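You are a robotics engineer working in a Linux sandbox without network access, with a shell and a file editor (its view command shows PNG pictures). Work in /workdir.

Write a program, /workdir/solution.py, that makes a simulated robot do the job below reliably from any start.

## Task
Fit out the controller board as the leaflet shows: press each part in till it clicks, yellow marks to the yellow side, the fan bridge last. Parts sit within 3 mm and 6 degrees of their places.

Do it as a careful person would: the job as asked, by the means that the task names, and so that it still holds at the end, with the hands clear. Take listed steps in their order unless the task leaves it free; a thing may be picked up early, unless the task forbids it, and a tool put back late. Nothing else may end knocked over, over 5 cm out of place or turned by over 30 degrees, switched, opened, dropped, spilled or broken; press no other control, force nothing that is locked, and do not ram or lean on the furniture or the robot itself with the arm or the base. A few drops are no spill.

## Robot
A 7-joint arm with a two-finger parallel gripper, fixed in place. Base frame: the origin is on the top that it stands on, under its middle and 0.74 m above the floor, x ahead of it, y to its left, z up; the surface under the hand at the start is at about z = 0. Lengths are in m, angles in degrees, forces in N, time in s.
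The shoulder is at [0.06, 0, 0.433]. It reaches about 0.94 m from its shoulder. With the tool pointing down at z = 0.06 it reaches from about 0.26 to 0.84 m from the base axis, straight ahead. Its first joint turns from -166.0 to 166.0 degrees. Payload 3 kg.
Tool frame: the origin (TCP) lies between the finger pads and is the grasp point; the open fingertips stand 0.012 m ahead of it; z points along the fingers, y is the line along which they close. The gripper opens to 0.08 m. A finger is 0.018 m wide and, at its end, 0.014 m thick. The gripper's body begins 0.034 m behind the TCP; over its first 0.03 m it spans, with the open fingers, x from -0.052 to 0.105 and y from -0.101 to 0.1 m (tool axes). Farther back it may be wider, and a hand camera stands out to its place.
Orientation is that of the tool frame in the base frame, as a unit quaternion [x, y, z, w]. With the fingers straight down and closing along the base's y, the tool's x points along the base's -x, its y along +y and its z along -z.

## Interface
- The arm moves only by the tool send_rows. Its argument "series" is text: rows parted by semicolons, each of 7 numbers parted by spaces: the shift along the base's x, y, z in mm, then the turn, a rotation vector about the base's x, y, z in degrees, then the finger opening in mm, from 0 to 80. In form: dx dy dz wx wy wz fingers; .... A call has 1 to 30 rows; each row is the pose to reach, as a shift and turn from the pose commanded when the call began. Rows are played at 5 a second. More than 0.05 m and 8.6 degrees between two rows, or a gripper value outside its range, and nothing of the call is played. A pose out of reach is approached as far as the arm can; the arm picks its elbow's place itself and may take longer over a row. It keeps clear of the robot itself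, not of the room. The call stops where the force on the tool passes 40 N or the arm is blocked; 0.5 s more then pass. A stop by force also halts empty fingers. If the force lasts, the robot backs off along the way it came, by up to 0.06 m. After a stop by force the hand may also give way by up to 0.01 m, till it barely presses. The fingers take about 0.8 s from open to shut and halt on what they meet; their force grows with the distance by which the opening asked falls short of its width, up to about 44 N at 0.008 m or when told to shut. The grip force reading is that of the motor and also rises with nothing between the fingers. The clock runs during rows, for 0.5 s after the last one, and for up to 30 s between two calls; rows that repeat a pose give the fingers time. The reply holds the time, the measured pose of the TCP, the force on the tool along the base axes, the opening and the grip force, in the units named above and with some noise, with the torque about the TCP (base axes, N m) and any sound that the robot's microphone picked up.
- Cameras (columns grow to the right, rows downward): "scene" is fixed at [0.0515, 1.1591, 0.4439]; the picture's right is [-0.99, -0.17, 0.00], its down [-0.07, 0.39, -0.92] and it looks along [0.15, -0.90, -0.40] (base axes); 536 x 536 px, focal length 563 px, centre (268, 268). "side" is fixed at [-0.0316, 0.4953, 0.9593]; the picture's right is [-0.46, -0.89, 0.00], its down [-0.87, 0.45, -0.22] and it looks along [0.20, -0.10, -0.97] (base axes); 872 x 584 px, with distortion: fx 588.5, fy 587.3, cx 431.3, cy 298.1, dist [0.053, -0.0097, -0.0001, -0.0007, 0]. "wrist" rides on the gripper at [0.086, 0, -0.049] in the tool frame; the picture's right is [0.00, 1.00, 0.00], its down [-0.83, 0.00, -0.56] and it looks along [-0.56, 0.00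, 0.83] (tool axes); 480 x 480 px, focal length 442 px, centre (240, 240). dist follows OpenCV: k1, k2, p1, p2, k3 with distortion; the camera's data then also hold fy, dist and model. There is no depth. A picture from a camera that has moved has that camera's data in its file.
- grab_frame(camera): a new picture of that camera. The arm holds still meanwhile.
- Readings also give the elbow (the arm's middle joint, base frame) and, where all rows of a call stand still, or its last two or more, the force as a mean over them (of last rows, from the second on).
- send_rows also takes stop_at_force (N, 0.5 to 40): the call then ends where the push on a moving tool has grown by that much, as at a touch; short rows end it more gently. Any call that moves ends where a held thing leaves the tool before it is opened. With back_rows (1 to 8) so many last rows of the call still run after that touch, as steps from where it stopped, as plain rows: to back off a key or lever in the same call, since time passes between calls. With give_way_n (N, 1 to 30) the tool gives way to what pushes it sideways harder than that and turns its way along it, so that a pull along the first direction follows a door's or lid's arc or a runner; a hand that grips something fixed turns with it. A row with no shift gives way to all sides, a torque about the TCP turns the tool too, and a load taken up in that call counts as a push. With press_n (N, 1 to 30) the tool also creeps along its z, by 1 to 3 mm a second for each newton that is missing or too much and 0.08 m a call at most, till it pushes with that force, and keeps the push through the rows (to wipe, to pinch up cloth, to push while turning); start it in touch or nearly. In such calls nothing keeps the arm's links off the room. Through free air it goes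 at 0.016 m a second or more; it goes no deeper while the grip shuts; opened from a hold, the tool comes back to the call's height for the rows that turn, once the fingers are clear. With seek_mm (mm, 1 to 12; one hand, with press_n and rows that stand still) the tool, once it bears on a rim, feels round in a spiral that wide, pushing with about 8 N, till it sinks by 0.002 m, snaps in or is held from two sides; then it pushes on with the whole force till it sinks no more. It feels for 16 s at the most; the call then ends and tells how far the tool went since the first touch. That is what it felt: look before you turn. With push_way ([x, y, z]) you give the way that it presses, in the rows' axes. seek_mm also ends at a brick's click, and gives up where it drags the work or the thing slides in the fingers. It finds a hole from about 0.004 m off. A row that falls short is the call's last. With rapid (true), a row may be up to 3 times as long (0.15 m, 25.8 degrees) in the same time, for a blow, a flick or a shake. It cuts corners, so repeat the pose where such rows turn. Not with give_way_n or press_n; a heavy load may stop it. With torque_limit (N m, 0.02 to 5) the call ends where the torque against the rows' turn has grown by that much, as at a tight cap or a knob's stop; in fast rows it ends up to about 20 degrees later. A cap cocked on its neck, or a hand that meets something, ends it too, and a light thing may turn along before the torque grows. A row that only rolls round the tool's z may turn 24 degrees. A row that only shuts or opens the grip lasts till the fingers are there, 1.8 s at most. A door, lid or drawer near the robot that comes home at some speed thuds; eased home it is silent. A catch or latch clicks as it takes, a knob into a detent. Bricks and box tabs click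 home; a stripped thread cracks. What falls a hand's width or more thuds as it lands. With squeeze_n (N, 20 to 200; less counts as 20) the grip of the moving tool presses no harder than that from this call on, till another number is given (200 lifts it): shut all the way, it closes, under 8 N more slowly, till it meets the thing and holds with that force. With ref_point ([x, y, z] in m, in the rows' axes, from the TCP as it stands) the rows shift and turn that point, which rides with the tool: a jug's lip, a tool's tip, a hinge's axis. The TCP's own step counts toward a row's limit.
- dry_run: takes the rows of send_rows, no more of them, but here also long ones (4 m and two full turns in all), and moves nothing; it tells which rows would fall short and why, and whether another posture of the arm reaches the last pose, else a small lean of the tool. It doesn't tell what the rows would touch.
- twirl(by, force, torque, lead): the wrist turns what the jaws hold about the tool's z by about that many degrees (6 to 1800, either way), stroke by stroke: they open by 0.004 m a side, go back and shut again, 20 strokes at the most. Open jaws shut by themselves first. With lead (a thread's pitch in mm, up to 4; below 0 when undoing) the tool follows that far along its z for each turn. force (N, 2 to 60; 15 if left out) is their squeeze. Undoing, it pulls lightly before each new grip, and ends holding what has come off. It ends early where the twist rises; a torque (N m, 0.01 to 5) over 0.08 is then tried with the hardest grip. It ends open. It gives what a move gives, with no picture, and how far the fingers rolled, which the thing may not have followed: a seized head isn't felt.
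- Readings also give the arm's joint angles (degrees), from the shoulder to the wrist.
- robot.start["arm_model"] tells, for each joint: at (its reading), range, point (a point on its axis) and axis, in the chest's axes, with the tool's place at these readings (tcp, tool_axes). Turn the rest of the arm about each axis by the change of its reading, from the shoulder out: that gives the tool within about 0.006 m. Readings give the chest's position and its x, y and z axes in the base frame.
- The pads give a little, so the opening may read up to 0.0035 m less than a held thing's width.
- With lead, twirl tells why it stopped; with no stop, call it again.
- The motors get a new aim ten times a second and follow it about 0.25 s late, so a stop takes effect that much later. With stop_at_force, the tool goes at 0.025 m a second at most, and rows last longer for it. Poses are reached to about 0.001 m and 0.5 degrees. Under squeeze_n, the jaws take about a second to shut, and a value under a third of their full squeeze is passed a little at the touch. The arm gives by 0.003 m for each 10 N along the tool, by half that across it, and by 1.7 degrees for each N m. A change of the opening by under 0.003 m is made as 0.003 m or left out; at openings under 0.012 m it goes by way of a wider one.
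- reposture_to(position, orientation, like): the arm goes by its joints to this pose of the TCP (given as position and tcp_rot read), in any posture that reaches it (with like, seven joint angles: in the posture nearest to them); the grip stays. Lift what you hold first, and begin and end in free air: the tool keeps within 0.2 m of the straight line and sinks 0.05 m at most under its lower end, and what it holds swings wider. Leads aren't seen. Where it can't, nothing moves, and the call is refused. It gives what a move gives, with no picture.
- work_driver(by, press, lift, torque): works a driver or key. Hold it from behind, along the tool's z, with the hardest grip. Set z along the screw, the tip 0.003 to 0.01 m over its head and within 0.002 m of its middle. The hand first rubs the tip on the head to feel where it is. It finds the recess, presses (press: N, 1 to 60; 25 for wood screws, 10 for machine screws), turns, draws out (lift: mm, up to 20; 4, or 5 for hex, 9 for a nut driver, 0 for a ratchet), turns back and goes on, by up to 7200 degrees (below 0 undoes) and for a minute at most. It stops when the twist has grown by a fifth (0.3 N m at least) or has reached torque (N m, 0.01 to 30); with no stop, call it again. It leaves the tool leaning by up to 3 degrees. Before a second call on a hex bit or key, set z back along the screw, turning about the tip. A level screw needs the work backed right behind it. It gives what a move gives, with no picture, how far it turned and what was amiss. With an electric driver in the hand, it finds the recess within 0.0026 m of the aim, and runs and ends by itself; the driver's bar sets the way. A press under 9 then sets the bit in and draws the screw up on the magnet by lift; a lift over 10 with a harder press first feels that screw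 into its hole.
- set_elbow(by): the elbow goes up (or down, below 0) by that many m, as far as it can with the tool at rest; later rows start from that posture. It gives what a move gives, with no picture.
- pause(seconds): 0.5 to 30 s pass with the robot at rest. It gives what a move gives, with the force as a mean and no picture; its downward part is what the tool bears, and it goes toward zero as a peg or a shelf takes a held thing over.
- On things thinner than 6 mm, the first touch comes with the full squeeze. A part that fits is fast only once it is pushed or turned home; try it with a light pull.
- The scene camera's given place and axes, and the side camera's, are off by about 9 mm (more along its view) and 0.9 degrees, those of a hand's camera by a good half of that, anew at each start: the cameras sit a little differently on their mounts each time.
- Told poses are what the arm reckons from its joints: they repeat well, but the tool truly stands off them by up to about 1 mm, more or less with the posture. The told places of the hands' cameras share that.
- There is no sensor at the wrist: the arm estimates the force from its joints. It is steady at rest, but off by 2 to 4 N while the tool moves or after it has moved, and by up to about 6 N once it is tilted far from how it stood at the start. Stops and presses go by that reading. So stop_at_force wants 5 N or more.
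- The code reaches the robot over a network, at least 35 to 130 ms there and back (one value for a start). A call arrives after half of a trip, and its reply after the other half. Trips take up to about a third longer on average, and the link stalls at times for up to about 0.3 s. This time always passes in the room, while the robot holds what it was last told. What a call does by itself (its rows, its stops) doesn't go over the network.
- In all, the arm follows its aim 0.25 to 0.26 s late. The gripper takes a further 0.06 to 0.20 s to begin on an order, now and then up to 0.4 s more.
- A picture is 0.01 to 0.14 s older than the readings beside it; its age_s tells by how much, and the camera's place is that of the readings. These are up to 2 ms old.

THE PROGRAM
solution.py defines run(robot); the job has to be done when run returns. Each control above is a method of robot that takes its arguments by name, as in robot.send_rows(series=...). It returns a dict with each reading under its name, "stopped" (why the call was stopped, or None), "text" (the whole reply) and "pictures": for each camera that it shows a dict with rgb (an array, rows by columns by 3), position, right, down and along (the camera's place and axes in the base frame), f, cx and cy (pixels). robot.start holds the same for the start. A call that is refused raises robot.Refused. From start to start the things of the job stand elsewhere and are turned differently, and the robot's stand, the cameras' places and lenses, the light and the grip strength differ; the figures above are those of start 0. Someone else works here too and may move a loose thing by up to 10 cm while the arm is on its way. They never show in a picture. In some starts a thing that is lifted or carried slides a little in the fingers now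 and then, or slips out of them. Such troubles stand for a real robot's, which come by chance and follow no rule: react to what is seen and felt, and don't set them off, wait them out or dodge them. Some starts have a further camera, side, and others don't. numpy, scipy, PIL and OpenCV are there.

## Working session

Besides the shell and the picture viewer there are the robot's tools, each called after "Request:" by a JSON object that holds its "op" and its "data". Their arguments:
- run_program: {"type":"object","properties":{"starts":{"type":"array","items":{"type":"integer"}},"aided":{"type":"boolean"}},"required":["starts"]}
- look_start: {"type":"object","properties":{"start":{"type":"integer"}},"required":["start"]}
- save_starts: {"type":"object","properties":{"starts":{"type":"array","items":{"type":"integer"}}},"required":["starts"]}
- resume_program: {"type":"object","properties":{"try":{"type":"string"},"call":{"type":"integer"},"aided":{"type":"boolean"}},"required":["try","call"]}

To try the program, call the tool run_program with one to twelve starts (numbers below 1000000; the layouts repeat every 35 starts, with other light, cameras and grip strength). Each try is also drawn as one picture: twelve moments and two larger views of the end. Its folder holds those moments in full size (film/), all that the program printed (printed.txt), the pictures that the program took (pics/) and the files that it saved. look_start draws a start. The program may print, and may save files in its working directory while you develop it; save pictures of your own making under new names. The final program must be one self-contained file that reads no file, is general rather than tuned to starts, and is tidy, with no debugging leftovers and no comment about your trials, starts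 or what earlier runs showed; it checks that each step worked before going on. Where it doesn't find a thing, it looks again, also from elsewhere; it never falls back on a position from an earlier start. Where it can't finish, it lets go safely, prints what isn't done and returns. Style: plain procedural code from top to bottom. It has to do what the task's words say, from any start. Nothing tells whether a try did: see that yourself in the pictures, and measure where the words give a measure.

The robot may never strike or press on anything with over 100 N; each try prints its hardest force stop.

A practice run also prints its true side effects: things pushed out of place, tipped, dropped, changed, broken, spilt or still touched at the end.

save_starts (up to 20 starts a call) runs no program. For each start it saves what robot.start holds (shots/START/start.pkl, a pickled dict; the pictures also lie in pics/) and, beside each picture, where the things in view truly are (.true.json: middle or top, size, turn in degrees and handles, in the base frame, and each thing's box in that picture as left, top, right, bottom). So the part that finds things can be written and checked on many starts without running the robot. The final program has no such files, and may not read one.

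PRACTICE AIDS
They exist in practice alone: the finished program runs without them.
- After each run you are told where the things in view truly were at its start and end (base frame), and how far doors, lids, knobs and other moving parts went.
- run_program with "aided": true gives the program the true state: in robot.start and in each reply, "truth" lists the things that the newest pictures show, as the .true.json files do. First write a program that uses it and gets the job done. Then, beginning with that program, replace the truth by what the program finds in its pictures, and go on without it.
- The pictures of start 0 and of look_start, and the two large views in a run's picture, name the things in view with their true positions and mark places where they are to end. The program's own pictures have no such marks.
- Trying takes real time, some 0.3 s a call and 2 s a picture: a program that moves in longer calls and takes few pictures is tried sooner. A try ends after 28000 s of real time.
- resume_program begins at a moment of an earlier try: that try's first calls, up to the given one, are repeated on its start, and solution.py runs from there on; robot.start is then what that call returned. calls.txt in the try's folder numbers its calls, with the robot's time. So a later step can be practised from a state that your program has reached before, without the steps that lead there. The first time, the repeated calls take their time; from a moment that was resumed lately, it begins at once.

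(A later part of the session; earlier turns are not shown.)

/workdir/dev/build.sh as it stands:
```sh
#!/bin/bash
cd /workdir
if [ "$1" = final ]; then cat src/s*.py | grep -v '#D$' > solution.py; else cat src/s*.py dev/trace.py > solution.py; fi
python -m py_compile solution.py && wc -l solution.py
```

```bash
cd /workdir && cat src/s5*.py src/s6*.py
```

```text
# ------------------------------------------------------------------------------------- taking pictures, finding the board

BOARD = make_model(board_boxes(), 2.5)


def read_picture(shot, opening):
    axes = Rotation.from_matrix(np.array([shot['right'], shot['down'], shot['along']]).T).as_matrix()
    picture = Record(told=pose(axes, 1000 * np.array(shot['position'])), focal=shot['f'], evidence=None, relief=None,
                     centre=np.array([shot['cx'], shot['cy']]) - 0.5, hidden=np.zeros(shot['rgb'].shape[:2], np.uint8),
                     image=cv2.GaussianBlur(shot['rgb'].astype(np.float32), (0, 0), 0.7))
    picture.tool = picture.told @ invert(CAMERA)
    paint(picture.hidden, picture, apply(seen_from(picture, picture.tool), box_corners(fingers(opening))), 1)
    picture.hidden = cv2.dilate(picture.hidden, np.ones((9, 9)), borderValue=1)
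    return picture


def take_picture():
    return read_picture(world.robot.grab_frame(camera='wrist')['pictures']['wrist'], 1000 * world.reply['gripper_width'])


def look_at(point, distances, taken=(), apart=30, tilts=(34, 17, 0, 50), headings=np.arange(0, 360, 20), slant=1.0):
    """A picture of a point from a pose that is quickly reached, looks down steeply (as far as slant asks for that) and
    looks in another direction than the pictures already taken. None if there is no such pose."""
    distance, tilt, heading = grid(distances, tilts, headings)
    poses = pose(position=point) @ tool_pose(heading, tilt) @ pose(CAMERA[:3, :3]) @ shift(z=-distance) @ invert(CAMERA)
    sight = (poses @ CAMERA)[:, :3, 2]
    cost = 3 * slant * abs(tilt - tilts[0]) + 2 * abs(distance - distances[0])
    for picture in taken:
        cost = cost + 12 * np.maximum(0, apart - np.degrees(np.arccos(np.clip(sight @ picture.told[:3, 2], -1, 1))))
    clear = clearance(poses, hand(80), obstacles(), 12) >= 12
    poses, cost = poses[clear], cost[clear]
    able, joints = reachable(poses)
    cost = cost + abs(joints - joints_now()).max(1, initial=0) + 2 * np.maximum(0, abs(joints[:, 2]) - 15)
    for index in np.nonzero(able)[0][np.argsort(cost[able])][:9:2]:
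        if travel(poses[index], 80):
            return take_picture()
    return None


def on_level(picture, pixels, height):
    """Where the rays through these pixels meet a level plane."""
    camera = camera_of(picture)
    rays = np.c_[(pixels - picture.centre) / picture.focal, np.ones(len(pixels))] @ camera[:3, :3].T
    return camera[:3, 3] + rays * (height - camera[2, 3]) / np.minimum(rays[:, 2:], -0.05)


def green_patches(picture):
    """Large green patches as they would lie at the controller's height: middle, heading and sizes, largest first."""
    red, green, blue = np.moveaxis(cv2.blur(picture.image, (3, 3)) + 8, 2, 0)
    mask = ((green > 1.2 * red) & (green > 1.03 * blue)).astype(np.uint8)
    outlines = cv2.findContours(cv2.morphologyEx(mask, cv2.MORPH_CLOSE, np.ones((5, 5))), cv2.RETR_EXTERNAL,
                                cv2.CHAIN_APPROX_SIMPLE)[0]
    patches = []
    for outline in sorted(outlines, key=cv2.contourArea, reverse=True)[:4]:
        middle, size, heading = cv2.minAreaRect(on_level(picture, outline[:, 0], PCB_TOP)[:, :2].astype(np.float32))
        if min(size) > 30 and 250 < length(middle) < 900:
            patches.append(Record(middle=np.r_[middle, 0], heading=heading + 90 * (size[1] > size[0]),
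                                  misfit=abs(max(size) - 204) + abs(min(size) - 126)))
    return sorted(patches, key=lambda patch: patch.misfit)


def board_in(picture, guess, radius=24):
    """The board's pose as this one picture shows it, and the quality of the fit."""
    guess = slide_onto_edges(BOARD, picture, guess, radius)
    return fit_edges(BOARD, [picture], guess, [6, 6, 6, 1, 1, 1.5], [4, 3, 2, 1.5, 1])


def find_board():
    """Looks down from high up, ever farther to both sides, till the controller is recognised. Gives that picture."""
    start = np.degrees(np.arctan2(*tool_now()[1::-1, 3]))
    move(shift(z=max(0, 340 - tool_now()[2, 3])) @ tool_now())
    bearings = np.clip(start, -60, 60) + np.array([0, 40, -40, 80, -80, 120, -120])
    for radius, bearing in zip(*grid((480, 620), bearings[abs(bearings) < 130])):
        picture = look_at(turn([0, 0, bearing]) @ [radius, 0, 0], (480,), tilts=(34, 25), slant=5)
        for _ in range(3):
            patches = green_patches(picture) if picture else []
            if not patches:
                break
            if patches[0].misfit < 25:
                fits = [board_in(picture, pose(turn([0, 0, patches[0].heading + way]), patches[0].middle), 10)
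                        for way in (0, 180)]
                frame, quality = max(fits, key=lambda fit: fit[1])
                if quality > 0.25:
                    world.board = frame
                    return picture
            if length((patches[0].middle - picture.told[:3, 3])[:2]) < 30:
                break
            picture = look_at(patches[0].middle, (480,), tilts=(34, 25), slant=5)
    return None


def calibrate(picture, matches):
    """Adds a picture of the board to those matched so far, and finds from them all how the camera really sits on the
    hand and where the board lies."""
    frame, quality = board_in(picture, world.board)
    if quality < 0.2:
        return
    matches.append(match_edges(BOARD, picture, seen_from(picture, frame), 1))
    level = pose(turn([0, 0, turn_vector(world.board)[2]]), world.board[:3, 3] * [1, 1, 0])
    values = np.r_[world.camera_error[:3, 3], turn_vector(world.camera_error), np.zeros(6)]
    for reach in (40, 20, 8, 3, 1.5, 1):
        values, _ = solve(matches, lambda v: [invert(m.picture.told @ nudge(v)) @ level @ nudge(v[6:]) for m in matches],
                          values, [6, 6, 6, 0.6, 0.6, 0.6, 20, 20, 0.3, 0.05, 0.05, 3], reach)
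    world.camera_error, world.board = nudge(values), level @ nudge(values[6:])


def board_solids():
    limits = [item.limits for item in board_boxes() if item.colour not in ('black', 'yellow', 'label')]
    return solids(limits, world.board)


def overview():
    """Overlapping pictures of the kit and the table round it, from its nearer end on."""
    points = apply(world.board, [(x, 20, 0) for x in (-330, -200, -70, 60, 190, 300)])
    if length(points[-1] - tool_now()[:3, 3]) < length(points[0] - tool_now()[:3, 3]):
        points = points[::-1]
    headings = turn_vector(world.board)[2] + np.array([0, 90, 180, 270, 20, 70, 110, 160, 200, 250, 290, 340])
    pictures = [look_at(point, (400, 360, 320), tilts=(34, 22, 46, 10), headings=headings, slant=3) for point in points]
    return [picture for picture in pictures if picture]


def learn_scene():
    """Finds the board and calibrates the camera on it. Gives the pictures of the overview, or None."""
    matches, picture = [], find_board()
    if not picture:
        return None
    calibrate(picture, matches)
    world.furniture = [board_solids(), leaflet_solids(world.board @ shift(y=150), 320)]
    pictures, close = overview(), []
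    for _ in range(3):
        picture = look_at(apply(world.board, (0, 0, PCB_TOP)), (210,), close, 55, tilts=(0,))
        close += [picture] if picture else []
    for picture in pictures + close:
        calibrate(picture, matches)
    world.furniture[0] = board_solids()
    return pictures if len(matches) > 3 else None


def leaflet_solids(foot, half_width):
    return solids([(-half_width, half_width, 0, 200, 0, 285)], foot @ spin(-19))


# ------------------------------------------------------------------------------------------------ evidence of colours

EDGE = COLOUR_NAMES.index('paper') + 1
VIVID = slice(COLOUR_NAMES.index('yellow'))
GREYS = slice(COLOUR_NAMES.index('white'), EDGE)


def expected_colours(picture):
    """The colour that each pixel would have without the loose parts."""
    labels = np.full(picture.hidden.shape, COLOUR_NAMES.index('table'), np.uint8)
    for corners, colour in zip(apply(seen_from(picture, world.board), BOARD.corners), BOARD.colours):
        paint(labels, picture, [corners], int(colour))
    return labels


def is_ground(labels):
    return (labels == COLOUR_NAMES.index('kit')) | (labels == COLOUR_NAMES.index('table'))


def learn_white(pictures):
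    kit = [picture.image[(expected_colours(picture) == COLOUR_NAMES.index('kit')) & (picture.hidden == 0)]
           for picture in pictures]
    world.white = np.median(np.vstack(kit), 0).astype(np.float32)


def colour_likelihoods(picture, labels):
    """The log likelihood of each colour at each pixel, with soft shadows evened out."""
    logs = np.log(picture.image / world.white + 0.06)
    red, blue, light = logs[..., 0] - logs[..., 1], logs[..., 2] - logs[..., 1], logs.mean(2)
    ground = is_ground(labels) & (picture.hidden == 0) & (abs(red + 0.04) < 0.11) & (abs(blue - 0.07) < 0.14)
    shade = np.zeros_like(light)
    for tolerance in (0.8, 0.4, 0.25):
        weights = (ground & (abs(light - shade) < tolerance)).astype(np.float32)
        total, count = (cv2.blur(cv2.blur(values, (99, 99)), (99, 99)) for values in (weights * light, weights))
        shade = (total + 0.01 * total.sum() / (count.sum() + 1)) / (count + 0.01)
    maps = []
    for red_0, blue_0, red_1, blue_1, scatter, mean, spread in COLOURS.values():
        way_red, way_blue = red_1 - red_0, blue_1 - blue_0
        span = (way_red ** 2 + way_blue ** 2) ** 0.5
        share = np.clip(((red - red_0) * way_red + (blue - blue_0) * way_blue) / span ** 2, 0, 1)
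        miss = ((red - red_0 - share * way_red) ** 2 + (blue - blue_0 - share * way_blue) ** 2) / scatter ** 2
        miss += ((light - shade - mean) / spread) ** 2
        maps.append(-4 * np.log1p(miss / 6) - float(np.log(scatter * (2.5 * scatter + span) * spread)))
    return np.array(maps)


def evidence_of(picture):
    """For each colour of the parts, how much better than the empty scene it explains each pixel (-50 to 50). One more
    layer tells of edges that the empty scene doesn't have."""
    if picture.evidence is None:
        paint(picture.hidden, picture, apply(invert(camera_of(picture)), box_corners(STAND)), 1)
        labels = expected_colours(picture)
        maps = colour_likelihoods(picture, labels)
        empty, near = maps.max(0) - 2.5, np.ones((5, 5))
        for colour in np.unique(labels):
            empty = np.where(cv2.dilate((labels == colour).astype(np.uint8), near), np.maximum(empty, maps[colour]), empty)
        evidence = np.clip(20 * (maps[:EDGE] - empty), -50, 50)
        evidence[VIVID] = [cv2.erode(layer, np.ones((3, 3))) for layer in evidence[VIVID]]
        plain = is_ground(labels) & (cv2.dilate(labels, near) == cv2.erode(labels, near))
        evidence[GREYS] = np.where(plain, evidence[GREYS], np.minimum(evidence[GREYS], 0))
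        slope = sum(cv2.Sobel(picture.image, cv2.CV_32F, *order, scale=0.125) ** 2 for order in ((1, 0), (0, 1))).sum(2)
        slope = cv2.GaussianBlur(slope / (slope + (0.025 * length(picture.image) + 2) ** 2), (0, 0), 0.8)
        picture.evidence = (np.concatenate([evidence, [(70 * slope - 20) * np.where(plain, 1, 0.3)]])
                            * (picture.hidden == 0)).astype(np.int8)
    return picture.evidence


def layer_at(picture, layer, points):
    """The values of a picture's layer at points of the base frame; zero where they are out of view."""
    pixels = project(picture, apply(invert(camera_of(picture)), points))
    column, row = np.moveaxis(np.clip(pixels + 0.5, 0, len(layer) - 1).astype(int), -1, 0)
    return layer[row, column] * (picture.hidden[row, column] == 0)


def find_leaflet(pictures):
    """The middle of the leaflet's foot: paper shows just above that line, and none before or beside it."""
    along = np.arange(-200, 201, 20)
    points = [(x, y, max(0, 2.9 * y), np.sign(y)) for x in along for y in (-14, -4, 1.5, 3)]
    points = np.array(points + [(side * x, y, 2.9 * y, -1) for side in (-1, 1) for x in (220, 240, 270) for y in (1, 6)])
    paper = [np.clip(evidence_of(picture)[COLOUR_NAMES.index('paper')], -15, 30) for picture in pictures]
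    foot = world.board @ shift(y=195)
    for size in (1, 0.25):
        x, y, heading = grid(np.arange(-200, 201, 40) * size, np.arange(-75, 76, 5) * size, np.arange(-18, 19, 2) * size)
        feet = foot @ shift(x, y) @ spin(z=heading)
        values = sum(layer_at(picture, layer, apply(feet, points[:, :3])) @ points[:, 3]
                     for picture, layer in zip(pictures, paper))
        foot = feet[(values - 0.3 * abs(x) * size).argmax()]
    return foot if values.max() > 600 else None


def cloth_solids(pictures):
    """Low boxes wherever the pictures agree on something large and blue."""
    x, y = grid(np.arange(-640, 641, 20), np.arange(-300, 301, 20))
    votes, points = np.zeros(len(x)), apply(world.board, np.c_[x, y, np.full(len(x), 15)])
    for picture in pictures:
        blue = (evidence_of(picture)[COLOUR_NAMES.index('blue')] > 10).astype(np.uint8)
        votes += layer_at(picture, 3.0 * cv2.morphologyEx(blue, cv2.MORPH_OPEN, np.ones((30, 30))) - 2, points)
    return solids([(u - 10, u + 10, v - 10, v + 10, 0, 32) for u, v in zip(x[votes > 0], y[votes > 0])], world.board)
```

```bash
cd /workdir && cat src/s7*.py
```

```text
# ------------------------------------------------------------------------------------------------- finding the parts

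SIGHTS = sphere_points(260)
RANDOM = np.random.default_rng(0)


def skin(kind, sight):
    """Samples of the faces and edges that show from one direction: point, evidence layer and weight of each."""
    model, faces, edges = kind.model, 110, 70
    eye = pose(frame_along(-sight), kind.middle + 12 * kind.radius * sight)
    corners = apply(invert(eye), kind.corners)
    low, high = corners[:, :2].min(0) * 1.08, corners[:, :2].max(0) * 1.08
    spots = low + (high - low) * (np.arange(6 * faces)[:, None] * [0.754878, 0.56984] % 1)
    rays = np.c_[spots / (12 * kind.radius), np.ones(len(spots))] @ eye[:3, :3].T
    depths, boxes, _ = cast(model, eye[:3, 3], rays)
    hits = np.resize(np.nonzero(boxes >= 0)[0], faces)
    area = np.prod(high - low) * (boxes >= 0).mean()
    canvas = Record(focal=36 * kind.radius, centre=400, relief=None, hidden=np.zeros((800, 800), np.uint8))
    shown = visible_edges(model, canvas, invert(eye))[0]
    picks = shown[np.linspace(0, len(shown) - 1, edges).astype(int)]
    return np.r_[np.c_[eye[:3, 3] + depths[hits, None] * rays[hits], model.colours[boxes[hits]], [area / faces] * faces],
                 np.c_[model.edges[picks], [EDGE] * edges, [0.3 * area / edges] * edges]]


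def prepare_kinds():
    for name, kind in KINDS.items():
        kind.name, kind.model = name, make_model(kind.boxes, 2.5 if name == 'fan bridge' else 1.2)
        kind.corners = box_corners(solids(kind.body + kind.pins)).reshape(-1, 3)
        kind.middle = (kind.corners.min(0) + kind.corners.max(0)) / 2
        kind.radius = length(kind.corners - kind.middle).max()
        kind.skins = np.array([skin(kind, sight) for sight in SIGHTS], np.float32)
        kind.rests = np.array([np.eye(4), spin(180)] + [spin(y=-tilt) @ spin(z=way) for tilts, ways in (
            (kind.sides, (90, -90)), (kind.ends, (0, 180))) for tilt in tilts for way in ways])
        kind.turns = np.concatenate([all_round(kind.rests, 6), all_round(invert(pose(frame_along(sphere_points(110)))), 20)])
        kind.grips = None


def all_round(frames, step):
    return (spin(z=np.arange(0, 360, step))[:, None] @ frames).reshape(-1, 4, 4)


def blot_out(view, part):
    frames, halves = part_solids(part)
    paint(view.relief, view, apply(invert(camera_of(view)), box_corners((frames, halves + 1))), 999)


def among(picture, parts, boxes=slice(None)):
    """The picture with a relief: at each pixel, the height below which these parts or the board's boxes hide things."""
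    evidence_of(picture)
    view = Record(**{**vars(picture), 'relief': np.full(picture.hidden.shape, -3, np.float32)})
    for corners, low, high in zip(apply(seen_from(picture, world.board), BOARD.corners[boxes]), BOARD.low, BOARD.high):
        paint(view.relief, view, [corners], (low[2] + high[2]) / 2 - 2)
        paint(view.relief, view, [corners[1::2]], high[2] - 1)
    for part in parts:
        blot_out(view, part)
    return view


def skins_seen(kind, seen):
    return kind.skins[((invert(seen)[:, :3, 3] - kind.middle) @ SIGHTS.T).argmax(1)]


def merits(kind, poses, pictures):
    """How well the pictures bear out each pose: the mean over the pictures of evidence times area."""
    total = np.zeros(len(poses))
    for picture in pictures:
        seen = seen_from(picture, poses).astype(np.float32)
        samples, evidence, camera = skins_seen(kind, seen), evidence_of(picture), camera_of(picture).astype(np.float32)
        points = samples[..., :3] @ np.swapaxes(seen[:, :3, :3], 1, 2) + seen[:, None, :3, 3]
        column, row = np.clip(project(picture, points) + 0.5, 0, evidence.shape[1] - 1).astype(np.int32).T
        shown = (points @ camera[2, :3] + camera[2, 3]).T > picture.relief[row, column]
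        total += (evidence[samples[..., 3].T.astype(np.int32), row, column] * samples[..., 4].T * shown).sum(0)
    return total / 50 / len(pictures)


def support_heights(point):
    """The least and the greatest height at which a thing near this point can rest."""
    x, y, _ = apply(invert(world.board), point)
    near = ((BOARD.low[:, :2] - 14 < (x, y)) & (BOARD.high[:, :2] + 14 > (x, y))).all(1)
    return KIT_TOP * (abs(x) < 280 and abs(y - 10) < 90), BOARD.high[near, 2].max(initial=0)


def guesses_at(kind, spot):
    """Poses of a part, turned every way and resting on something, that put its colour on a spot of a picture."""
    camera, (floor, ceiling) = camera_of(spot.picture), support_heights(spot.point)
    turns = pose(position=spot.point) @ kind.turns
    samples = skins_seen(kind, seen_from(spot.picture, turns))
    weights = np.isin(samples[..., 3], spot.layers) * samples[..., 4]
    if kind.radius > 50 and spot.area < 2600:
        weights = weights * (samples[..., 0] > 0)
    shows = weights.sum(1) > 0.3 * min(spot.area, weights.sum(1).max())
    turns = kind.turns[shows]
    anchors = (samples[shows, :, :3] * weights[shows, :, None]).sum(1) / weights[shows].sum(1)[:, None]
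    turns = turns @ pose(position=-anchors)
    bottom, ray = apply(turns, kind.corners)[..., 2].min(1, initial=0), spot.point - camera[:3, 3]
    levels = sorted({floor, min(ceiling, KIT_TOP), ceiling if ceiling > HOLDER_TOP else floor})
    return np.concatenate([pose(position=camera[:3, 3] + ray * (level - bottom - camera[2, 3])[:, None] / ray[2]) @ turns
                           for level in levels])


def distinct(kind, poses, values, count):
    """The best poses that differ from each other."""
    corners, chosen, values = apply(poses, kind.corners[:8]), [], values.copy()
    while len(chosen) < count and values.max() > -np.inf:
        chosen.append(values.argmax())
        values[length(corners - corners[chosen[-1]]).mean(1) < 0.3 * kind.radius] = -np.inf
    return poses[chosen]


def search(kind, guesses, pictures, count):
    """Improves the best guesses by ever smaller random steps. Gives the poses and their merits, best first."""
    floor, ceiling = support_heights(apply(guesses[0], kind.middle))
    centre = pose(position=kind.middle)

    def judged(poses):
        bottom = apply(poses, kind.corners)[..., 2].min(1)
        astray = np.maximum(0, abs(bottom - np.clip(bottom, floor - 1, ceiling)) - 2)
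        return merits(kind, poses, pictures) - 0.2 * kind.radius * astray ** 2

    poses = distinct(kind, guesses, judged(guesses), 3 * count)
    for size in (2, 1.6, 1.3, 1, 0.8, 0.6, 0.45, 0.3):
        steps = RANDOM.normal(size=(len(poses), 50, 6)) * size * np.repeat([0.7, 65 / kind.radius], 3)
        steps[:, 0] = 0
        trials = poses[:, None] @ centre @ nudge(steps) @ invert(centre)
        values = judged(trials.reshape(-1, 4, 4)).reshape(len(poses), -1)
        poses = distinct(kind, trials[np.arange(len(poses)), values.argmax(1)], values.max(1),
                         count * (2 if size > 1 else 1))
    return poses, judged(poses)


def showing(pictures, point, margin):
    """The pictures in which a point shows with some room round it."""
    chosen = []
    for picture in pictures:
        at = apply(invert(camera_of(picture)), point)
        column, row = np.clip(project(picture, at + margin * CORNERS), 0, len(picture.hidden) - 1).astype(int).T
        chosen += [picture] if at[2] > 50 and not picture.hidden[row, column].any() else []
    return chosen


def spots_in(picture, colours):
    """Patches of the given colours in a picture: where they lie and how large they are."""
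    layers = [COLOUR_NAMES.index(colour) for colour in colours]
    mask = ((evidence_of(picture)[layers].max(0) > 22) & (picture.relief < 999)).astype(np.uint8)
    mask = cv2.morphologyEx(cv2.morphologyEx(mask, cv2.MORPH_OPEN, np.ones((2, 2))), cv2.MORPH_CLOSE, np.ones((4, 4)))
    _, _, stats, middles = cv2.connectedComponentsWithStats(mask)
    points = on_level(picture, middles[1:], 18)
    areas = stats[1:, 4] * (apply(invert(camera_of(picture)), points)[:, 2] / picture.focal) ** 2
    return [Record(picture=picture, point=point, area=area, layers=layers) for point, area in zip(points, areas)]


def likely_spots(pictures, kind, colours):
    """One spot for each place where the colours could belong to such a part, the largest first."""
    least, most = (500, 9000) if kind.radius > 50 else (8, 800)
    spots = [spot for picture in pictures for spot in spots_in(picture, colours) if least < spot.area < most]
    chosen = []
    for spot in sorted(spots, key=lambda spot: -spot.area):
        if all(length(spot.point - other.point) > 0.9 * kind.radius for other in chosen):
            chosen.append(spot)
    return chosen


def middle_of(part):
    return apply(part.pose, part.kind.middle)


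def candidates(kind, pictures, colours, allowed, count):
    """The best pose of such a part at each allowed spot of the colours."""
    found = []
    for spot in [spot for spot in likely_spots(pictures, kind, colours) if allowed(spot.point)][:count]:
        views, guesses = showing(pictures, spot.point, 6)[:4] or [spot.picture], guesses_at(kind, spot)
        if len(guesses):
            poses, values = search(kind, guesses, views, 3)
            found.append(Record(kind=kind, pose=poses[0], merit=values[0], others=poses, views=views, sure=False,
                                seated=False))
    return found


def on_table(point):
    """Whether a point lies where parts may lie: near the kit and before the leaflet."""
    x, y, _ = apply(invert(world.board), point)
    along, behind, _ = apply(invert(world.leaflet), point)
    return abs(x) < 540 and -300 < y < 300 and (behind < 5 or abs(along) > 240)


def identify(pictures, names, known, allowed):
    """The parts of the named kinds that show beside the known ones. Those with a strong colour come first; what is left
    of yellow, gold and grey may then be a radio, a relay or a driver on its head."""
    vivid = [(name, [KINDS[name].sign]) for name in KINDS if KINDS[name].sign in COLOUR_NAMES[VIVID]]
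    faint = [(name, ['yellow', 'gold']) for name in ('radio', 'relay', 'blue driver', 'red driver')]
    parts, views = [], [among(picture, known) for picture in pictures]
    for searches in (vivid, faint + [('relay', ['slate'])]):
        found = [part for name, colours in searches if name in names
                 for part in candidates(KINDS[name], views, colours, allowed, 10)]
        for part in sorted(found, key=lambda part: -part.merit):
            if merits(part.kind, part.pose[None], part.views)[0] > max(10, part.merit / 2):
                parts.append(part)
                for view in views:
                    blot_out(view, part)
    return parts


def settle(part):
    """Where a part is about in one of its resting poses, makes that exact."""
    kind, middle = part.kind, middle_of(part)
    up = kind.rests[(kind.rests[:, 2, :3] @ part.pose[2, :3]).argmax(), 2, :3]
    swing_by = np.degrees(np.cross(part.pose[:3, :3] @ up, [0, 0, 1]))
    rested = pose(turn(swing_by), middle) @ pose(position=-middle) @ part.pose
    bottom = apply(rested, kind.corners)[:, 2].min()
    gap = bottom - KIT_TOP * (bottom > KIT_TOP / 2)
    if length(swing_by) < 7 and (abs(gap) < 3 or up[2] > 0.99):
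        part.pose = shift(z=-gap * (abs(gap) < 3 and (up[2] < 0.99 or kind.tipping is not None))) @ rested


def sharpen(part):
    """Fits the best poses of a part to the edges in its close pictures and keeps the one that agrees best."""
    kind, reach = part.kind, [6, 4] * (part.kind.radius > 50) + [3, 2, 1.5, 1]
    fits = [fit_edges(kind.model, part.views, frame, [2, 2, 2, 6, 6, 6], reach, pose(position=kind.middle))
            for frame in [*part.others, part.pose @ spin(z=180)]]
    poses, qualities = map(np.array, zip(*fits))
    values = merits(kind, poses, part.views)
    best = (values + 30 * kind.radius * qualities).argmax()
    part.pose, part.merit, part.sure = poses[best], values[best], qualities[best] > 0.12 and len(part.views) > 1
    note('  seen', kind.name, where(part.pose), 'merit', values.round(), qualities.round(2)) #D
    settle(part)


def others_than(part):
    return [other for other in world.parts if other is not part]


def update_parts(pictures, stale, allowed):
    """Replaces the stale parts by what the pictures show, and gives the new ones."""
    known = [part for part in world.parts if not any(part is other for other in stale)]
    names = {step[0] for step in STEPS[sum(part.seated for part in known):]}
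    names -= {part.kind.name for part in known if part.sure and part.kind.radius > 50}
    found = identify(pictures, names, known, lambda point: on_table(point) and allowed(point))
    world.parts = known + found
    return found


def survey(pictures):
    """Finds the loose parts roughly. Those that have been seen closely are kept if they still show in their places."""
    def gone(part):
        views = [among(picture, []) for picture in showing(pictures, middle_of(part), 6)]
        return views and not part.seated and (not part.sure or merits(part.kind, part.pose[None], views)[0] < 20)

    for part in update_parts(pictures, list(filter(gone, world.parts)), lambda point: True):
        part.views = None
        note('  rough', part.kind.name, where(part.pose), round(part.merit)) #D


def inspect(part):
    """Looks closely at a part from two sides, and finds it and its neighbours anew."""
    point, pictures, large = middle_of(part), [], part.kind.radius > 50
    for _ in range(2):
        picture = look_at(point, (270, 240, 300) if large else (150, 180, 220), pictures, 35, (34, 20, 48, 6, -8, 60))
        pictures += [picture] if picture else []
    stale = [other for other in world.parts if other is part or not other.seated and other.kind.radius < 50
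             and length(middle_of(other) - point) < 40 and len(showing(pictures, middle_of(other), 8)) == 2]
    known = [middle_of(other) for other in world.parts if not any(other is item for item in stale)]
    found = update_parts(pictures, stale, lambda at: length((at - point)[:2]) < (110 if large else 55)
                         and all(length(at - other) > 12 for other in known))
    for new in found:
        sharpen(new)
        keep(new.views, new, 'seen') #D
        new.views = None
    world.parts = [other for other in world.parts if other.sure or other.merit > 60 or not any(other is new for new in found)]
```

```bash
cd /workdir && cat src/s8*.py src/s9*.py
```

```text
# ----------------------------------------------------------------------------------------------------------- planning

def grips_on(kind, limits, axis, cost):
    """Tool poses in the part's frame that hold a box of it along one axis, each with a cost."""
    low, high = np.reshape(limits, (3, 2)).T
    closing, down = np.eye(3)[axis], np.array([0, 1, 0] if axis == 2 else [0, 0, -1])
    width, size = (high - low)[axis], (high - low) * (1 - closing)
    middle = pose(np.array([np.cross(closing, down), closing, down]).T, (low + high) / 2)
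    turns = (middle @ spin(z=[0, 180])[:, None] @ spin(y=np.arange(-180, 180, 3))).reshape(-1, 4, 4)
    face = (low + high) / 2 + size * (np.arange(100)[:, None] * [0.819173, 0.671044, 0.5497] % 1 - 0.5)
    across, _, along = np.moveaxis(apply(invert(turns), face), 2, 0)
    depth, side = grid(np.arange(3, 20, 1.1), np.linspace(-1, 1, 9))
    x, z = side * (across.max(1, keepdims=True) + 2), along.min(1, keepdims=True) + depth - 12
    covered = (abs(across[:, None] - x[..., None]) < 9) & (abs(along[:, None] - z[..., None] - 2.5) < 9.5)
    area = covered.mean(2) * np.prod(size + closing)
    which, spot = np.nonzero(area > 12)
    poses = turns[which] @ shift(x[which, spot], 0, z[which, spot])
    free = clearance(poses, hand(width + 3), solids(kind.body + kind.pins), 2) > 1.3
    cost = cost + 40 / np.sqrt(area[which, spot]) + 0.05 * abs(x[which, spot])
    return Record(width=width, axis=axis, turns=turns, which=which[free], poses=poses[free], cost=cost[free])


def grips(kind):
    if kind.grips is None:
        whole = np.c_[kind.corners.min(0), kind.corners.max(0)]
        if kind.radius > 50:
            faces = [(kind.body[0], 0, 0), (kind.body[0], 1, 2), ((30, 45, -9, 9, 9, 13), 1, 4),
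                     ((-45, -30, -9, 9, 9, 13), 1, 4)]
        else:
            faces = [(limits, axis, axis + index) for index, limits in enumerate(kind.body) for axis in (0, 1)]
            faces.append((kind.body[0][:4] + tuple(whole[2]), 2, 7))
        kind.grips = [grips_on(kind, *face) for face in faces]
    return kind.grips


def cost_of_room(tools, opening, blocks):
    """A cost that grows as the hand comes close to things, and is infinite where it would touch them."""
    tips, body = clearance(tools, fingers(opening), blocks, 2), np.zeros(len(tools))
    body[tips > 0.3] = clearance(tools[tips > 0.3], HAND_BODY, blocks, 8)
    return np.where(body > 2, 1.2 * (2 - tips) + 0.6 * (8 - body) + 0.02 * (180 - tilt_of(tools)), np.inf)


def cost_of_reach(tools):
    """A cost that grows with awkward postures and near the robot's own body, and is infinite out of reach."""
    able, joints = reachable(tools)
    spare = np.minimum(joints - world.arm.range[:, 0], world.arm.range[:, 1] - joints)
    cost = 0.06 * np.maximum(0, abs(joints[:, 2]) - 10) + 0.15 * np.maximum(0, 14 - spare).sum(1)
    return np.where(able, cost + 0.15 * (30 - clearance(tools, HAND_BODY, STAND, 30)), np.inf)


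def lowest(frames, body):
    """The height of the lowest corner of a body in each frame."""
    return (frames[..., 2, :3] @ box_corners(body).reshape(-1, 3).T).min(-1) + frames[..., 2, 3]


def hover(tools):
    """The pose from which the tool comes in, and where the camera sees what the fingers are about to take."""
    return shift(z=22) @ tools @ shift(z=-22)


def picks(part):
    """The grips that can be taken where the part lies, in groups of the same width and opening. Where the faces lean,
    the hand may also lean less than they do."""
    blocks, groups, middle = obstacles(part), [], pose(position=middle_of(part))
    for grip in grips(part.kind):
        closing = part.pose[:3, grip.axis]
        slope = np.degrees(np.arcsin(np.clip(closing[2], -1, 1)))
        hinge = np.cross(closing, [0, 0, -1]) * np.sign(slope) / max(np.hypot(*closing[:2]), 1e-6)
        for ease in {0, min(abs(slope), 25) * (abs(slope) > 6)} if abs(slope) < 55 else []:
            frame = middle @ pose(turn(ease * hinge)) @ invert(middle) @ part.pose
            reach = np.full(len(grip.turns), np.inf)
            steep = tilt_of(frame @ grip.turns) > 112
            reach[steep] = cost_of_reach(hover(frame @ grip.turns[steep] @ shift(z=-12)))
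            index = np.nonzero(reach[grip.which] < np.inf)[0]
            index = index[lowest(frame @ grip.poses[index], hand(grip.width)) > 0]
            for spare, extra in ((10, 0), (5, 3)):
                opening = max(13, grip.width + spare + 0.25 * ease)
                cost = cost_of_room(frame @ grip.poses[index], opening, blocks) + extra + 0.15 * ease
                free = index[cost < np.inf]
                groups.append(Record(width=grip.width, opening=opening, frame=frame, poses=grip.poses[free],
                                     cost=cost[cost < np.inf] + grip.cost[free] + reach[grip.which[free]]))
                index = index[cost == np.inf]
    return [group for group in groups if len(group.poses)]


def kit_places(part, next_tools):
    """Free places on the kit, turned every way, from which the hand can take the part again in the given ways."""
    size = part.kind.radius
    x, y, heading = grid(np.arange(-282, 283, 12), np.arange(-86, 107, 12), np.arange(0, 360, 15))
    places = world.board @ shift(x, y, KIT_TOP) @ spin(z=heading)
    blocks = obstacles(part)
    plot = solids([(-24, 24, -size - 4, size + 4, 2, 30) if size > 50 else (-17, 17, -17, 17, 2, 30)])
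    places = places[clearance(places, plot, blocks, 1) > 0]
    places = places[RANDOM.permutation(len(places))[:2500]]
    cost = 0.004 * length(places[:, :3, 3] - middle_of(part))
    for tool in next_tools:
        cost = cost + cost_of_room(places @ tool, 52 if size > 50 else 38, blocks)
    places, cost = places[cost < np.inf], cost[cost < np.inf]
    cost = cost + cost_of_reach(places @ next_tools[0])
    return places[cost < np.inf], cost[cost < np.inf]


def set_down(kind, turns):
    """The turned poses moved so that the part's middle is over the origin and its lowest corner is at zero."""
    middles = apply(turns, kind.middle)
    return shift(-middles[:, 0], -middles[:, 1], -apply(turns, kind.corners)[..., 2].min(1)) @ turns


def slots(kind, points):
    """The poses of a part in slots at these points of the board."""
    return world.board @ (pose(position=points)[:, None] @ spin(z=[0, 180])).reshape(-1, 4, 4)


def goals(part, seat, clearing):
    """What can be done with a part, the most useful first: purpose, places with their costs, and poses at a place."""
    kind, tilt, level = part.kind, tilt_of(part.pose), np.eye(4)[None]
    if not clearing and (kind.tipping is None and not kind.keyed or tilt < 40):
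        places = slots(kind, [seat])[:1 if kind.keyed else 2]
        yield 'seat', places, np.zeros(len(places)), level
    if kind.tipping and (tilt > 10 or clearing):
        lean, way = grid(np.linspace(-1, 1, 5) * kind.tipping, (0, 90))
        yield ('stand', *kit_places(part, shift(z=26) @ tool_pose(np.array([0, 90]), 0)),
               set_down(kind, spin(y=lean) @ spin(z=way)))
    points = [(x, y + row, HOLDER_TOP) for name, x, y in HOLDERS for row in SOCKETS[name][5]
              if name == kind.name or 'fuse' in kind.name and SOCKETS[name][4] < 3]
    if kind.tipping is None and tilt > 10 and points:
        places = slots(kind, points)
        yield 'stow', places, cost_of_room(places @ shift(z=18) @ tool_pose(90, 0), 32, obstacles(part)), level
    tilts = tilt_of(kind.rests).round()
    for rest in sorted(set(tilts[(tilts > 0) & (tilts < max(tilt + 20, 110))] // 20)) if tilt > 10 else []:
        turns = set_down(kind, kind.rests[tilts // 20 == rest])
        height = max(16.5, apply(turns[0], kind.middle)[2] + 6)
        yield ('lay', *kit_places(part, (shift(z=height) @ tool_pose(0, min(54, tilt_of(turns[0]))))[None]), turns)


def pairings(part, group, purpose, places, place_cost, turns, blocks):
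    """The best ways to take the part by a grip of the group and bring it to a place."""
    grip, way = grid(np.arange(len(group.poses)), np.arange(len(turns)))
    tools, slotted = turns[way] @ group.poses[grip], purpose in ('seat', 'stow')
    tips, body = lowest(tools, fingers(group.width)), lowest(tools, HAND_BODY)
    cost = group.cost[grip] + (0.12 * (180 - tilt_of(tools)) if slotted else 0.3 * np.maximum(0, 6 - body)
                               + 1.2 * np.maximum(0, 2 - tips) + 0.3 * tilt_of(turns[way]) * (purpose == 'stand'))
    fit = (tilt_of(tools) > 115) & (slotted | (tips > 0.3) & (body > -9))
    best = np.nonzero(fit)[0][np.argsort(cost[fit])][:6000 if slotted else 250]
    pair, place = grid(best, np.nonzero(place_cost < np.inf)[0])
    some = RANDOM.permutation(len(pair))[:6000]
    pair, place = pair[some], place[some]
    total = cost[pair] + place_cost[place] + cost_of_room(places[place] @ tools[pair], group.width + 4, blocks)
    some = np.argsort(total)[:min(400, (total < np.inf).sum())]
    pair, place = pair[some], place[some]
    total = total[some] + cost_of_reach(hover(places[place] @ tools[pair]))
    return [Record(part=part, purpose=purpose, cost=total[i], width=group.width, opening=group.opening,
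                   pick=group.frame @ group.poses[grip[pair[i]]], place=places[place[i]] @ tools[pair[i]],
                   grip=group.poses[grip[pair[i]]], goal=places[place[i]] @ turns[way[pair[i]]])
            for i in np.nonzero(total < np.inf)[0]]


def alike(first, second):
    return angle_between(first, second) < 7 and length((first - second)[:3, 3]) < 25


def plans(part, groups, seat, clearing=False):
    """Moves that bring the part nearer to its seat, or only out of the way: the best first, and no two alike."""
    blocks = obstacles(part)
    for purpose, places, place_cost, turns in goals(part, seat, clearing) if groups else []:
        found, tried = [plan for group in groups for plan in pairings(part, group, purpose, places, place_cost, turns, blocks)], []
        for plan in sorted(found, key=lambda plan: plan.cost):
            if len(tried) < 12 and not any(alike(plan.pick, other.pick) and alike(plan.place, other.place) for other in tried):
                tried.append(plan)
                ways = [straight(plan.place, hover(plan.place), 12), shift(z=[0, 18]) @ plan.place]
                ways += [] if world.held else [straight(plan.pick, hover(plan.pick), 12), shift(z=[0, 18]) @ plan.pick]
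                gaps = [clearance(way, hand(opening), blocks, 2).min()
                        for way, opening in zip(ways, (plan.width + 4, plan.width, plan.opening, plan.width))]
                if min(gaps) > 0 and reachable(np.concatenate(ways))[0].all():
                    yield plan


# ------------------------------------------------------------------------------------------------- handling the parts

def opening_now():
    return 1000 * world.reply['gripper_width']


def go_exactly(target):
    for _ in range(3):
        move(target, 12)
        if length((target - tool_now())[:3, 3]) < 0.35:
            break


def lower(depth, force, step=1.0):
    """Goes straight down by that depth or till the force grows. True if something was felt."""
    move(shift(z=-depth) @ tool_now(), step, stop_at_force=force)
    note('    lower %.1f' % depth, 'z %.2f' % tool_now()[2, 3], np.round(world.reply['ft_force'], 0), world.reply['stopped'], 'snap' * ('snap' in world.reply['text'])) #D
    return bool(world.reply['stopped'])


def still_there(part):
    """Checks in a new picture that the part lies as expected, and corrects its place. None if it doesn't, else how far
    it had to be turned."""
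    kind, view, middle = part.kind, among(take_picture(), others_than(part)), pose(position=middle_of(part))
    x, y, heading = grid(np.arange(-5, 6), np.arange(-5, 6), np.arange(-12, 13, 6) * 15 / kind.radius)
    twins = part.pose @ spin(z=[0, 180][:1 + kind.keyed])
    trials = ((middle @ shift(x, y) @ spin(z=heading) @ invert(middle))[:, None] @ twins).reshape(-1, 4, 4)
    values = merits(kind, trials, [view]) - (2 * np.hypot(x, y)[:, None] + [0, 15][:len(twins)]).ravel()
    guess = trials[values.argmax()]
    frame, quality = fit_edges(kind.model, [view], guess, [1.5, 1.5, 0.1, 0.3, 0.3, 4], [3, 2, 1.5, 1], invert(guess) @ middle)
    merit = merits(kind, frame[None], [view])[0]
    rivals = candidates(kind, [view], [kind.sign], lambda point: length(point - middle[:3, 3]) < 25, 1)
    note('  check', where(frame), 'moved', (frame - part.pose)[:3, 3].round(1), angle_between(frame, part.pose).round(), 'q %.2f m %.0f' % (quality, merit), [round(r.merit) for r in rivals]) #D
    keep([view], Record(kind=kind, pose=frame), 'check') #D
    if quality < 0.1 or merit < 0.6 * max([rival.merit for rival in rivals] + [0]) - 30:
        return None
    turned, part.pose = angle_between(frame, part.pose), frame
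    return turned


def pick_up(plan):
    """Takes the part by the planned grip and lifts it a little. False if it isn't in the hand then."""
    part, offset = plan.part, invert(plan.part.pose) @ plan.pick
    turned = still_there(part) if travel(hover(plan.pick), plan.opening) else None
    part.sure = turned is not None
    if turned is None or turned > 30:
        return False
    target = part.pose @ offset
    if clearance(target[None], hand(plan.opening), obstacles(part), 2)[0] < -0.5:
        return False
    floor = apply(part.pose, part.kind.corners)[:, 2].min()
    room = lowest(target, fingers(plan.opening)) - floor
    part.sure = False
    if not move(shift(z=3) @ target, 8, stop_at_force=12):
        note('  bumped', world.reply['stopped'], (tool_now() - target)[:3, 3].round(1)) #D
        move(hover(target))
        return False
    go_exactly(shift(z=2) @ target)
    if lower(4 + room if 0 < room < 1.5 else 2, 6, 0.7):
        move(shift(z=0.6) @ tool_now())
    in_hand = invert(pose(tool_now()[:3, :3], [*tool_now()[:2, 3], target[2, 3] if room < 1.5 else tool_now()[2, 3]]))
    width = set_fingers(0)
    note('  grip %.1f of %.1f' % (width, plan.width), 'room %.1f' % room, 'off', (tool_now() - target)[:3, 3].round(1)) #D
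    if abs(width + 0.8 - plan.width) > 2.5:
        set_fingers(max(plan.opening, width + 5))
        move(hover(target), 10)
        return False
    part.in_hand = invert(plan.grip)
    part.in_hand[[0, 2], 3] += ((in_hand @ target)[:3, 3])[[0, 2]]
    world.held = part
    move(shift(z=18) @ tool_now(), 6)
    return holding(plan)


def holding(plan):
    return abs(opening_now() + 0.8 - plan.width) < 3


def look_in_hand():
    """Measures in a new picture how the part sits between the fingers. Gives the picture, or None if it isn't seen."""
    part, picture, pads = world.held, take_picture(), shift(z=8)
    kind, view, tool = part.kind, among(picture, []), tool_now()
    x, z, angle = grid(np.arange(-6, 7), np.arange(-6, 7), np.arange(-28, 29, 4))
    trials = tool @ pads @ shift(x, 0, z) @ spin(y=angle) @ invert(pads) @ part.in_hand
    values = merits(kind, trials, [view])
    penalty = 0.02 * values.max() * np.sqrt(x ** 2 + z ** 2 + (angle / 4) ** 2)
    fits = [fit_edges(kind.model, [view], guess, [0.7, 0.5, 0.7, 0.7, 3, 0.7], [4, 3, 2, 1.5, 1], invert(guess) @ tool @ pads)
            for guess in (tool @ part.in_hand, trials[(values - penalty).argmax()])]
    frame, quality = fits[int(fits[1][1] > 1.25 * fits[0][1])]
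    d = invert(tool) @ frame @ invert(part.in_hand); note('  in hand', (apply(d, (0, 0, 8)) - (0, 0, 8)).round(1), turn_vector(d).round(1), 'q %.2f %.2f m %.0f' % (fits[0][1], fits[1][1], values.max())) #D
    keep([view], Record(kind=kind, pose=frame), 'hand') #D
    part.pose, part.in_hand = frame, invert(tool) @ frame
    return picture if quality > 0.08 else None


def board_near(picture, goal):
    """How the board's pose has to be corrected to agree with this picture near a place on it."""
    view = among(picture, world.parts, slice(0))
    guess = slide_onto_edges(BOARD, view, world.board, 10)
    frame, quality = fit_edges(BOARD, [view], guess, [2, 2, 1.5, 0.3, 0.3, 0.4], [5, 3, 2, 1.5, 1], invert(world.board) @ goal)
    d = invert(goal) @ frame @ invert(world.board) @ goal; note('  board', d[:3, 3].round(1), turn_vector(d).round(1), 'q %.2f' % quality) #D
    keep([view], Record(kind=Record(model=BOARD, middle=apply(invert(world.board), goal[:3, 3]), radius=25, name='board'), pose=frame), 'board') #D
    return frame @ invert(world.board) if quality > 0.12 else np.eye(4)


def let_go(plan):
    part = world.held
    part.pose, world.held = tool_now() @ part.in_hand, None
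    set_fingers(max(13, plan.width + 5))
    move(hover(tool_now()), 10)


def put_down(plan):
    """Lowers the part onto the kit till it touches, and leaves it there."""
    part = world.held
    go_exactly(shift(z=3) @ plan.goal @ invert(part.in_hand))
    if lower(6, 6, 0.7):
        move(shift(z=0.4) @ tool_now())
    let_go(plan)
    if plan.purpose == 'stand':
        part.pose = pose(turn([0, 0, turn_vector(part.pose)[2]]), [*part.pose[:2, 3], KIT_TOP - part.kind.corners[:, 2].min()])
    settle(part)
    part.sure = True


def enter(plan, picture):
    """Lines the pins up with their slots and lowers them in. After a miss it looks again where they touch."""
    part, depth = world.held, -world.held.kind.corners[:, 2].min()
    for attempt, aside in enumerate((0, 0, 0.9, -0.9, 1.8, -1.8)):
        goal = board_near(picture, plan.goal) @ plan.goal
        go_exactly(shift(z=depth + 1.5) @ goal @ shift(y=aside) @ invert(part.in_hand))
        lower(depth + 1.5, 7)
        height = (tool_now() @ part.in_hand - goal)[2, 3]
        note('  entered to %.1f of %.1f' % (height, depth), (invert(goal) @ tool_now() @ part.in_hand)[:2, 3].round(1)) #D
        if height < depth - 2.5:
            return goal
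        move(shift(z=2.5) @ tool_now())
        picture = look_in_hand()
        if not picture:
            return None
    return None


def press_home():
    """Presses down firmly. True if a click is heard."""
    lower(14, 30, 0.7)
    return 'snap' in world.reply['text']


def insert(plan):
    part = world.held
    go_exactly(shift(z=4 - part.kind.corners[:, 2].min()) @ plan.goal @ invert(part.in_hand))
    picture = look_in_hand()
    goal = enter(plan, picture) if picture else None
    if goal is None:
        return False
    clicked = plan.purpose == 'seat' and press_home()
    note('  pressed to %.1f' % (tool_now() @ part.in_hand - goal)[2, 3], clicked, 'width %.1f' % opening_now()) #D
    move(shift(z=0.5) @ tool_now())
    let_go(plan)
    part.pose, part.sure, part.seated = plan.goal, True, clicked
    return True


def carry_out(plan, seat):
    """Picks the part up and brings it to the planned place."""
    part = plan.part
    note('plan', part.kind.name, describe(plan), 't=%.0f' % world.reply['time_s']) #D
    if pick_up(plan) and travel(shift(z=18) @ plan.place) and holding(plan):
        if plan.purpose in ('seat', 'stow'):
            if insert(plan):
                return
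        elif look_in_hand():
            put_down(plan)
            return
    if world.held:
        raise RuntimeError('stuck') #D


def fit(name, seat):
    """Brings a part of this kind into its seat, in as many moves as it takes."""
    for _ in range(8):
        loose = [part for part in world.parts if part.kind.name == name and not part.seated]
        if not loose:
            return False
        part = max(loose, key=lambda part: (part.sure, part.merit))
        if not part.sure:
            inspect(part)
            continue
        plan = next(plans(part, picks(part), seat), None)
        if not plan:
            return False
        carry_out(plan, seat)
        if part.seated:
            return True
    return False


def run(robot):
    connect(robot)
    prepare_kinds()
    pictures = learn_scene()
    learn_white(pictures)
    world.leaflet = find_leaflet(pictures)
    world.furniture = [board_solids(), leaflet_solids(world.leaflet, 215), cloth_solids(pictures)]
    survey(pictures)
    for name, *seat in STEPS:
        if not fit(name, seat):
            print('Not done:', name)
            break
```

```bash
cd /workdir && sed -i 's/kind.radius = length(kind.corners - kind.middle).max()/kind.radius = float(length(kind.corners - kind.middle).max())/' src/s7_search.py && dev/build.sh
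```

```text
1549 solution.py
```

Request:
{"op": "run_program", "data": {"starts": [2,0], "aided": true}}

```text
start 2: the program ran to its end; ended at 73 s after 30 calls; force stops 0; side effects: none; picture: runs/017_start2/film.png
truly, at the start (base frame, m): blue stepper driver middle [0.13, 0.626, 0.011], turned 140.0 degrees; blue stepper driver middle [0.142, 0.419, 0.019], turned 153.0 degrees; blue stepper driver middle [0.147, 0.694, 0.019], turned -62.0 degrees; red stepper driver middle [0.337, 0.781, 0.008], turned -175.0 degrees; red blade fuse middle [0.381, 0.534, 0.003], turned -51.0 degrees; blue blade fuse middle [0.286, 0.67, 0.015], turned 25.0 degrees; grey relay middle [0.245, 0.315, 0.03], turned -90.0 degrees; silver radio module middle [0.287, 0.274, 0.02], turned 107.0 degrees; green terminal plug middle [0.322, 0.207, 0.019], turned 60.0 degrees; green terminal plug middle [0.303, 0.154, 0.011], turned 150.0 degrees; purple memory stick middle [0.215, 0.208, 0.031], turned -90.0 degrees; orange fan bridge middle [0.334, 0.655, 0.03], turned -90.0 degrees; controller board middle [0.24, 0.47, 0.029], turned -90.0 degrees; controller kit board middle [0.25, 0.47, 0.011], turned -90.0 degrees; leaflet middle [0.533, 0.477, 0.133], turned -93.0 degrees
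truly, at the end (base frame, m): blue stepper driver middle [0.13, 0.626, 0.011], turned 140.0 degrees; blue stepper driver middle [0.142, 0.419, 0.019], turned 153.0 degrees; blue stepper driver middle [0.147, 0.694, 0.019], turned -62.0 degrees; red stepper driver middle [0.337, 0.781, 0.008], turned -175.0 degrees; red blade fuse middle [0.381, 0.534, 0.003], turned -51.0 degrees; blue blade fuse middle [0.286, 0.67, 0.015], turned 25.0 degrees; grey relay middle [0.245, 0.315, 0.03], turned -90.0 degrees; silver radio module middle [0.287, 0.274, 0.02], turned 107.0 degrees; green terminal plug middle [0.322, 0.207, 0.019], turned 60.0 degrees; green terminal plug middle [0.303, 0.154, 0.011], turned 150.0 degrees; purple memory stick middle [0.215, 0.208, 0.031], turned -90.0 degrees; orange fan bridge middle [0.334, 0.655, 0.03], turned -90.0 degrees; controller board middle [0.24, 0.47, 0.029], turned -90.0 degrees; controller kit board middle [0.25, 0.47, 0.011], turned -90.0 degrees; leaflet middle [0.533, 0.477, 0.133], turned -93.0 degrees
Not done: blue driver
seated 0 cpu 31

start 0: the program ran to its end; ended at 67 s after 33 calls; force stops 0; side effects: none; picture: runs/017_start0/film.png
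truly, at the start (base frame, m): blue stepper driver middle [0.187, 0.666, 0.019], turned 113.0 degrees; blue stepper driver middle [0.123, 0.331, 0.01], turned -85.0 degrees; blue stepper driver middle [0.109, 0.651, 0.007], turned 40.0 degrees; red stepper driver middle [0.251, 0.698, 0.01], turned 162.0 degrees; red blade fuse middle [0.265, 0.538, 0.015], turned -80.0 degrees; blue blade fuse middle [0.377, 0.424, 0.003], turned -156.0 degrees; grey relay middle [0.323, 0.124, 0.02], turned -41.0 degrees; silver radio module middle [0.326, 0.183, 0.02], turned 118.0 degrees; green terminal plug middle [0.283, 0.214, 0.019], turned -137.0 degrees; green terminal plug middle [0.249, 0.128, 0.019], turned 162.0 degrees; purple memory stick middle [0.215, 0.108, 0.031], turned -90.0 degrees; orange fan bridge middle [0.334, 0.555, 0.03], turned -90.0 degrees; leaflet middle [0.549, 0.368, 0.133], turned -90.0 degrees; controller board middle [0.24, 0.37, 0.029], turned -90.0 degrees; controller kit board middle [0.25, 0.37, 0.011], turned -90.0 degrees
truly, at the end (base frame, m): blue stepper driver middle [0.187, 0.666, 0.019], turned 113.0 degrees; blue stepper driver middle [0.123, 0.331, 0.01], turned -85.0 degrees; blue stepper driver middle [0.109, 0.651, 0.007], turned 40.0 degrees; red stepper driver middle [0.251, 0.698, 0.01], turned 162.0 degrees; red blade fuse middle [0.265, 0.538, 0.015], turned -80.0 degrees; blue blade fuse middle [0.377, 0.424, 0.003], turned -156.0 degrees; grey relay middle [0.323, 0.124, 0.02], turned -41.0 degrees; silver radio module middle [0.326, 0.183, 0.02], turned 118.0 degrees; green terminal plug middle [0.283, 0.214, 0.019], turned -137.0 degrees; green terminal plug middle [0.249, 0.128, 0.019], turned 162.0 degrees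; purple memory stick middle [0.215, 0.108, 0.031], turned -90.0 degrees; orange fan bridge middle [0.334, 0.555, 0.03], turned -90.0 degrees; blue cloth middle [0.263, 0.815, 0.023], its own corners [[0.187, 0.839, 0.001], [0.194, 0.726, 0.007], [0.341, 0.849, 0.001], [0.248, 0.876, 0.018]], 21% lying open; controller board middle [0.24, 0.37, 0.029], turned -90.0 degrees; controller kit board middle [0.25, 0.37, 0.011], turned -90.0 degrees
Not done: blue driver
seated 0 cpu 27
```

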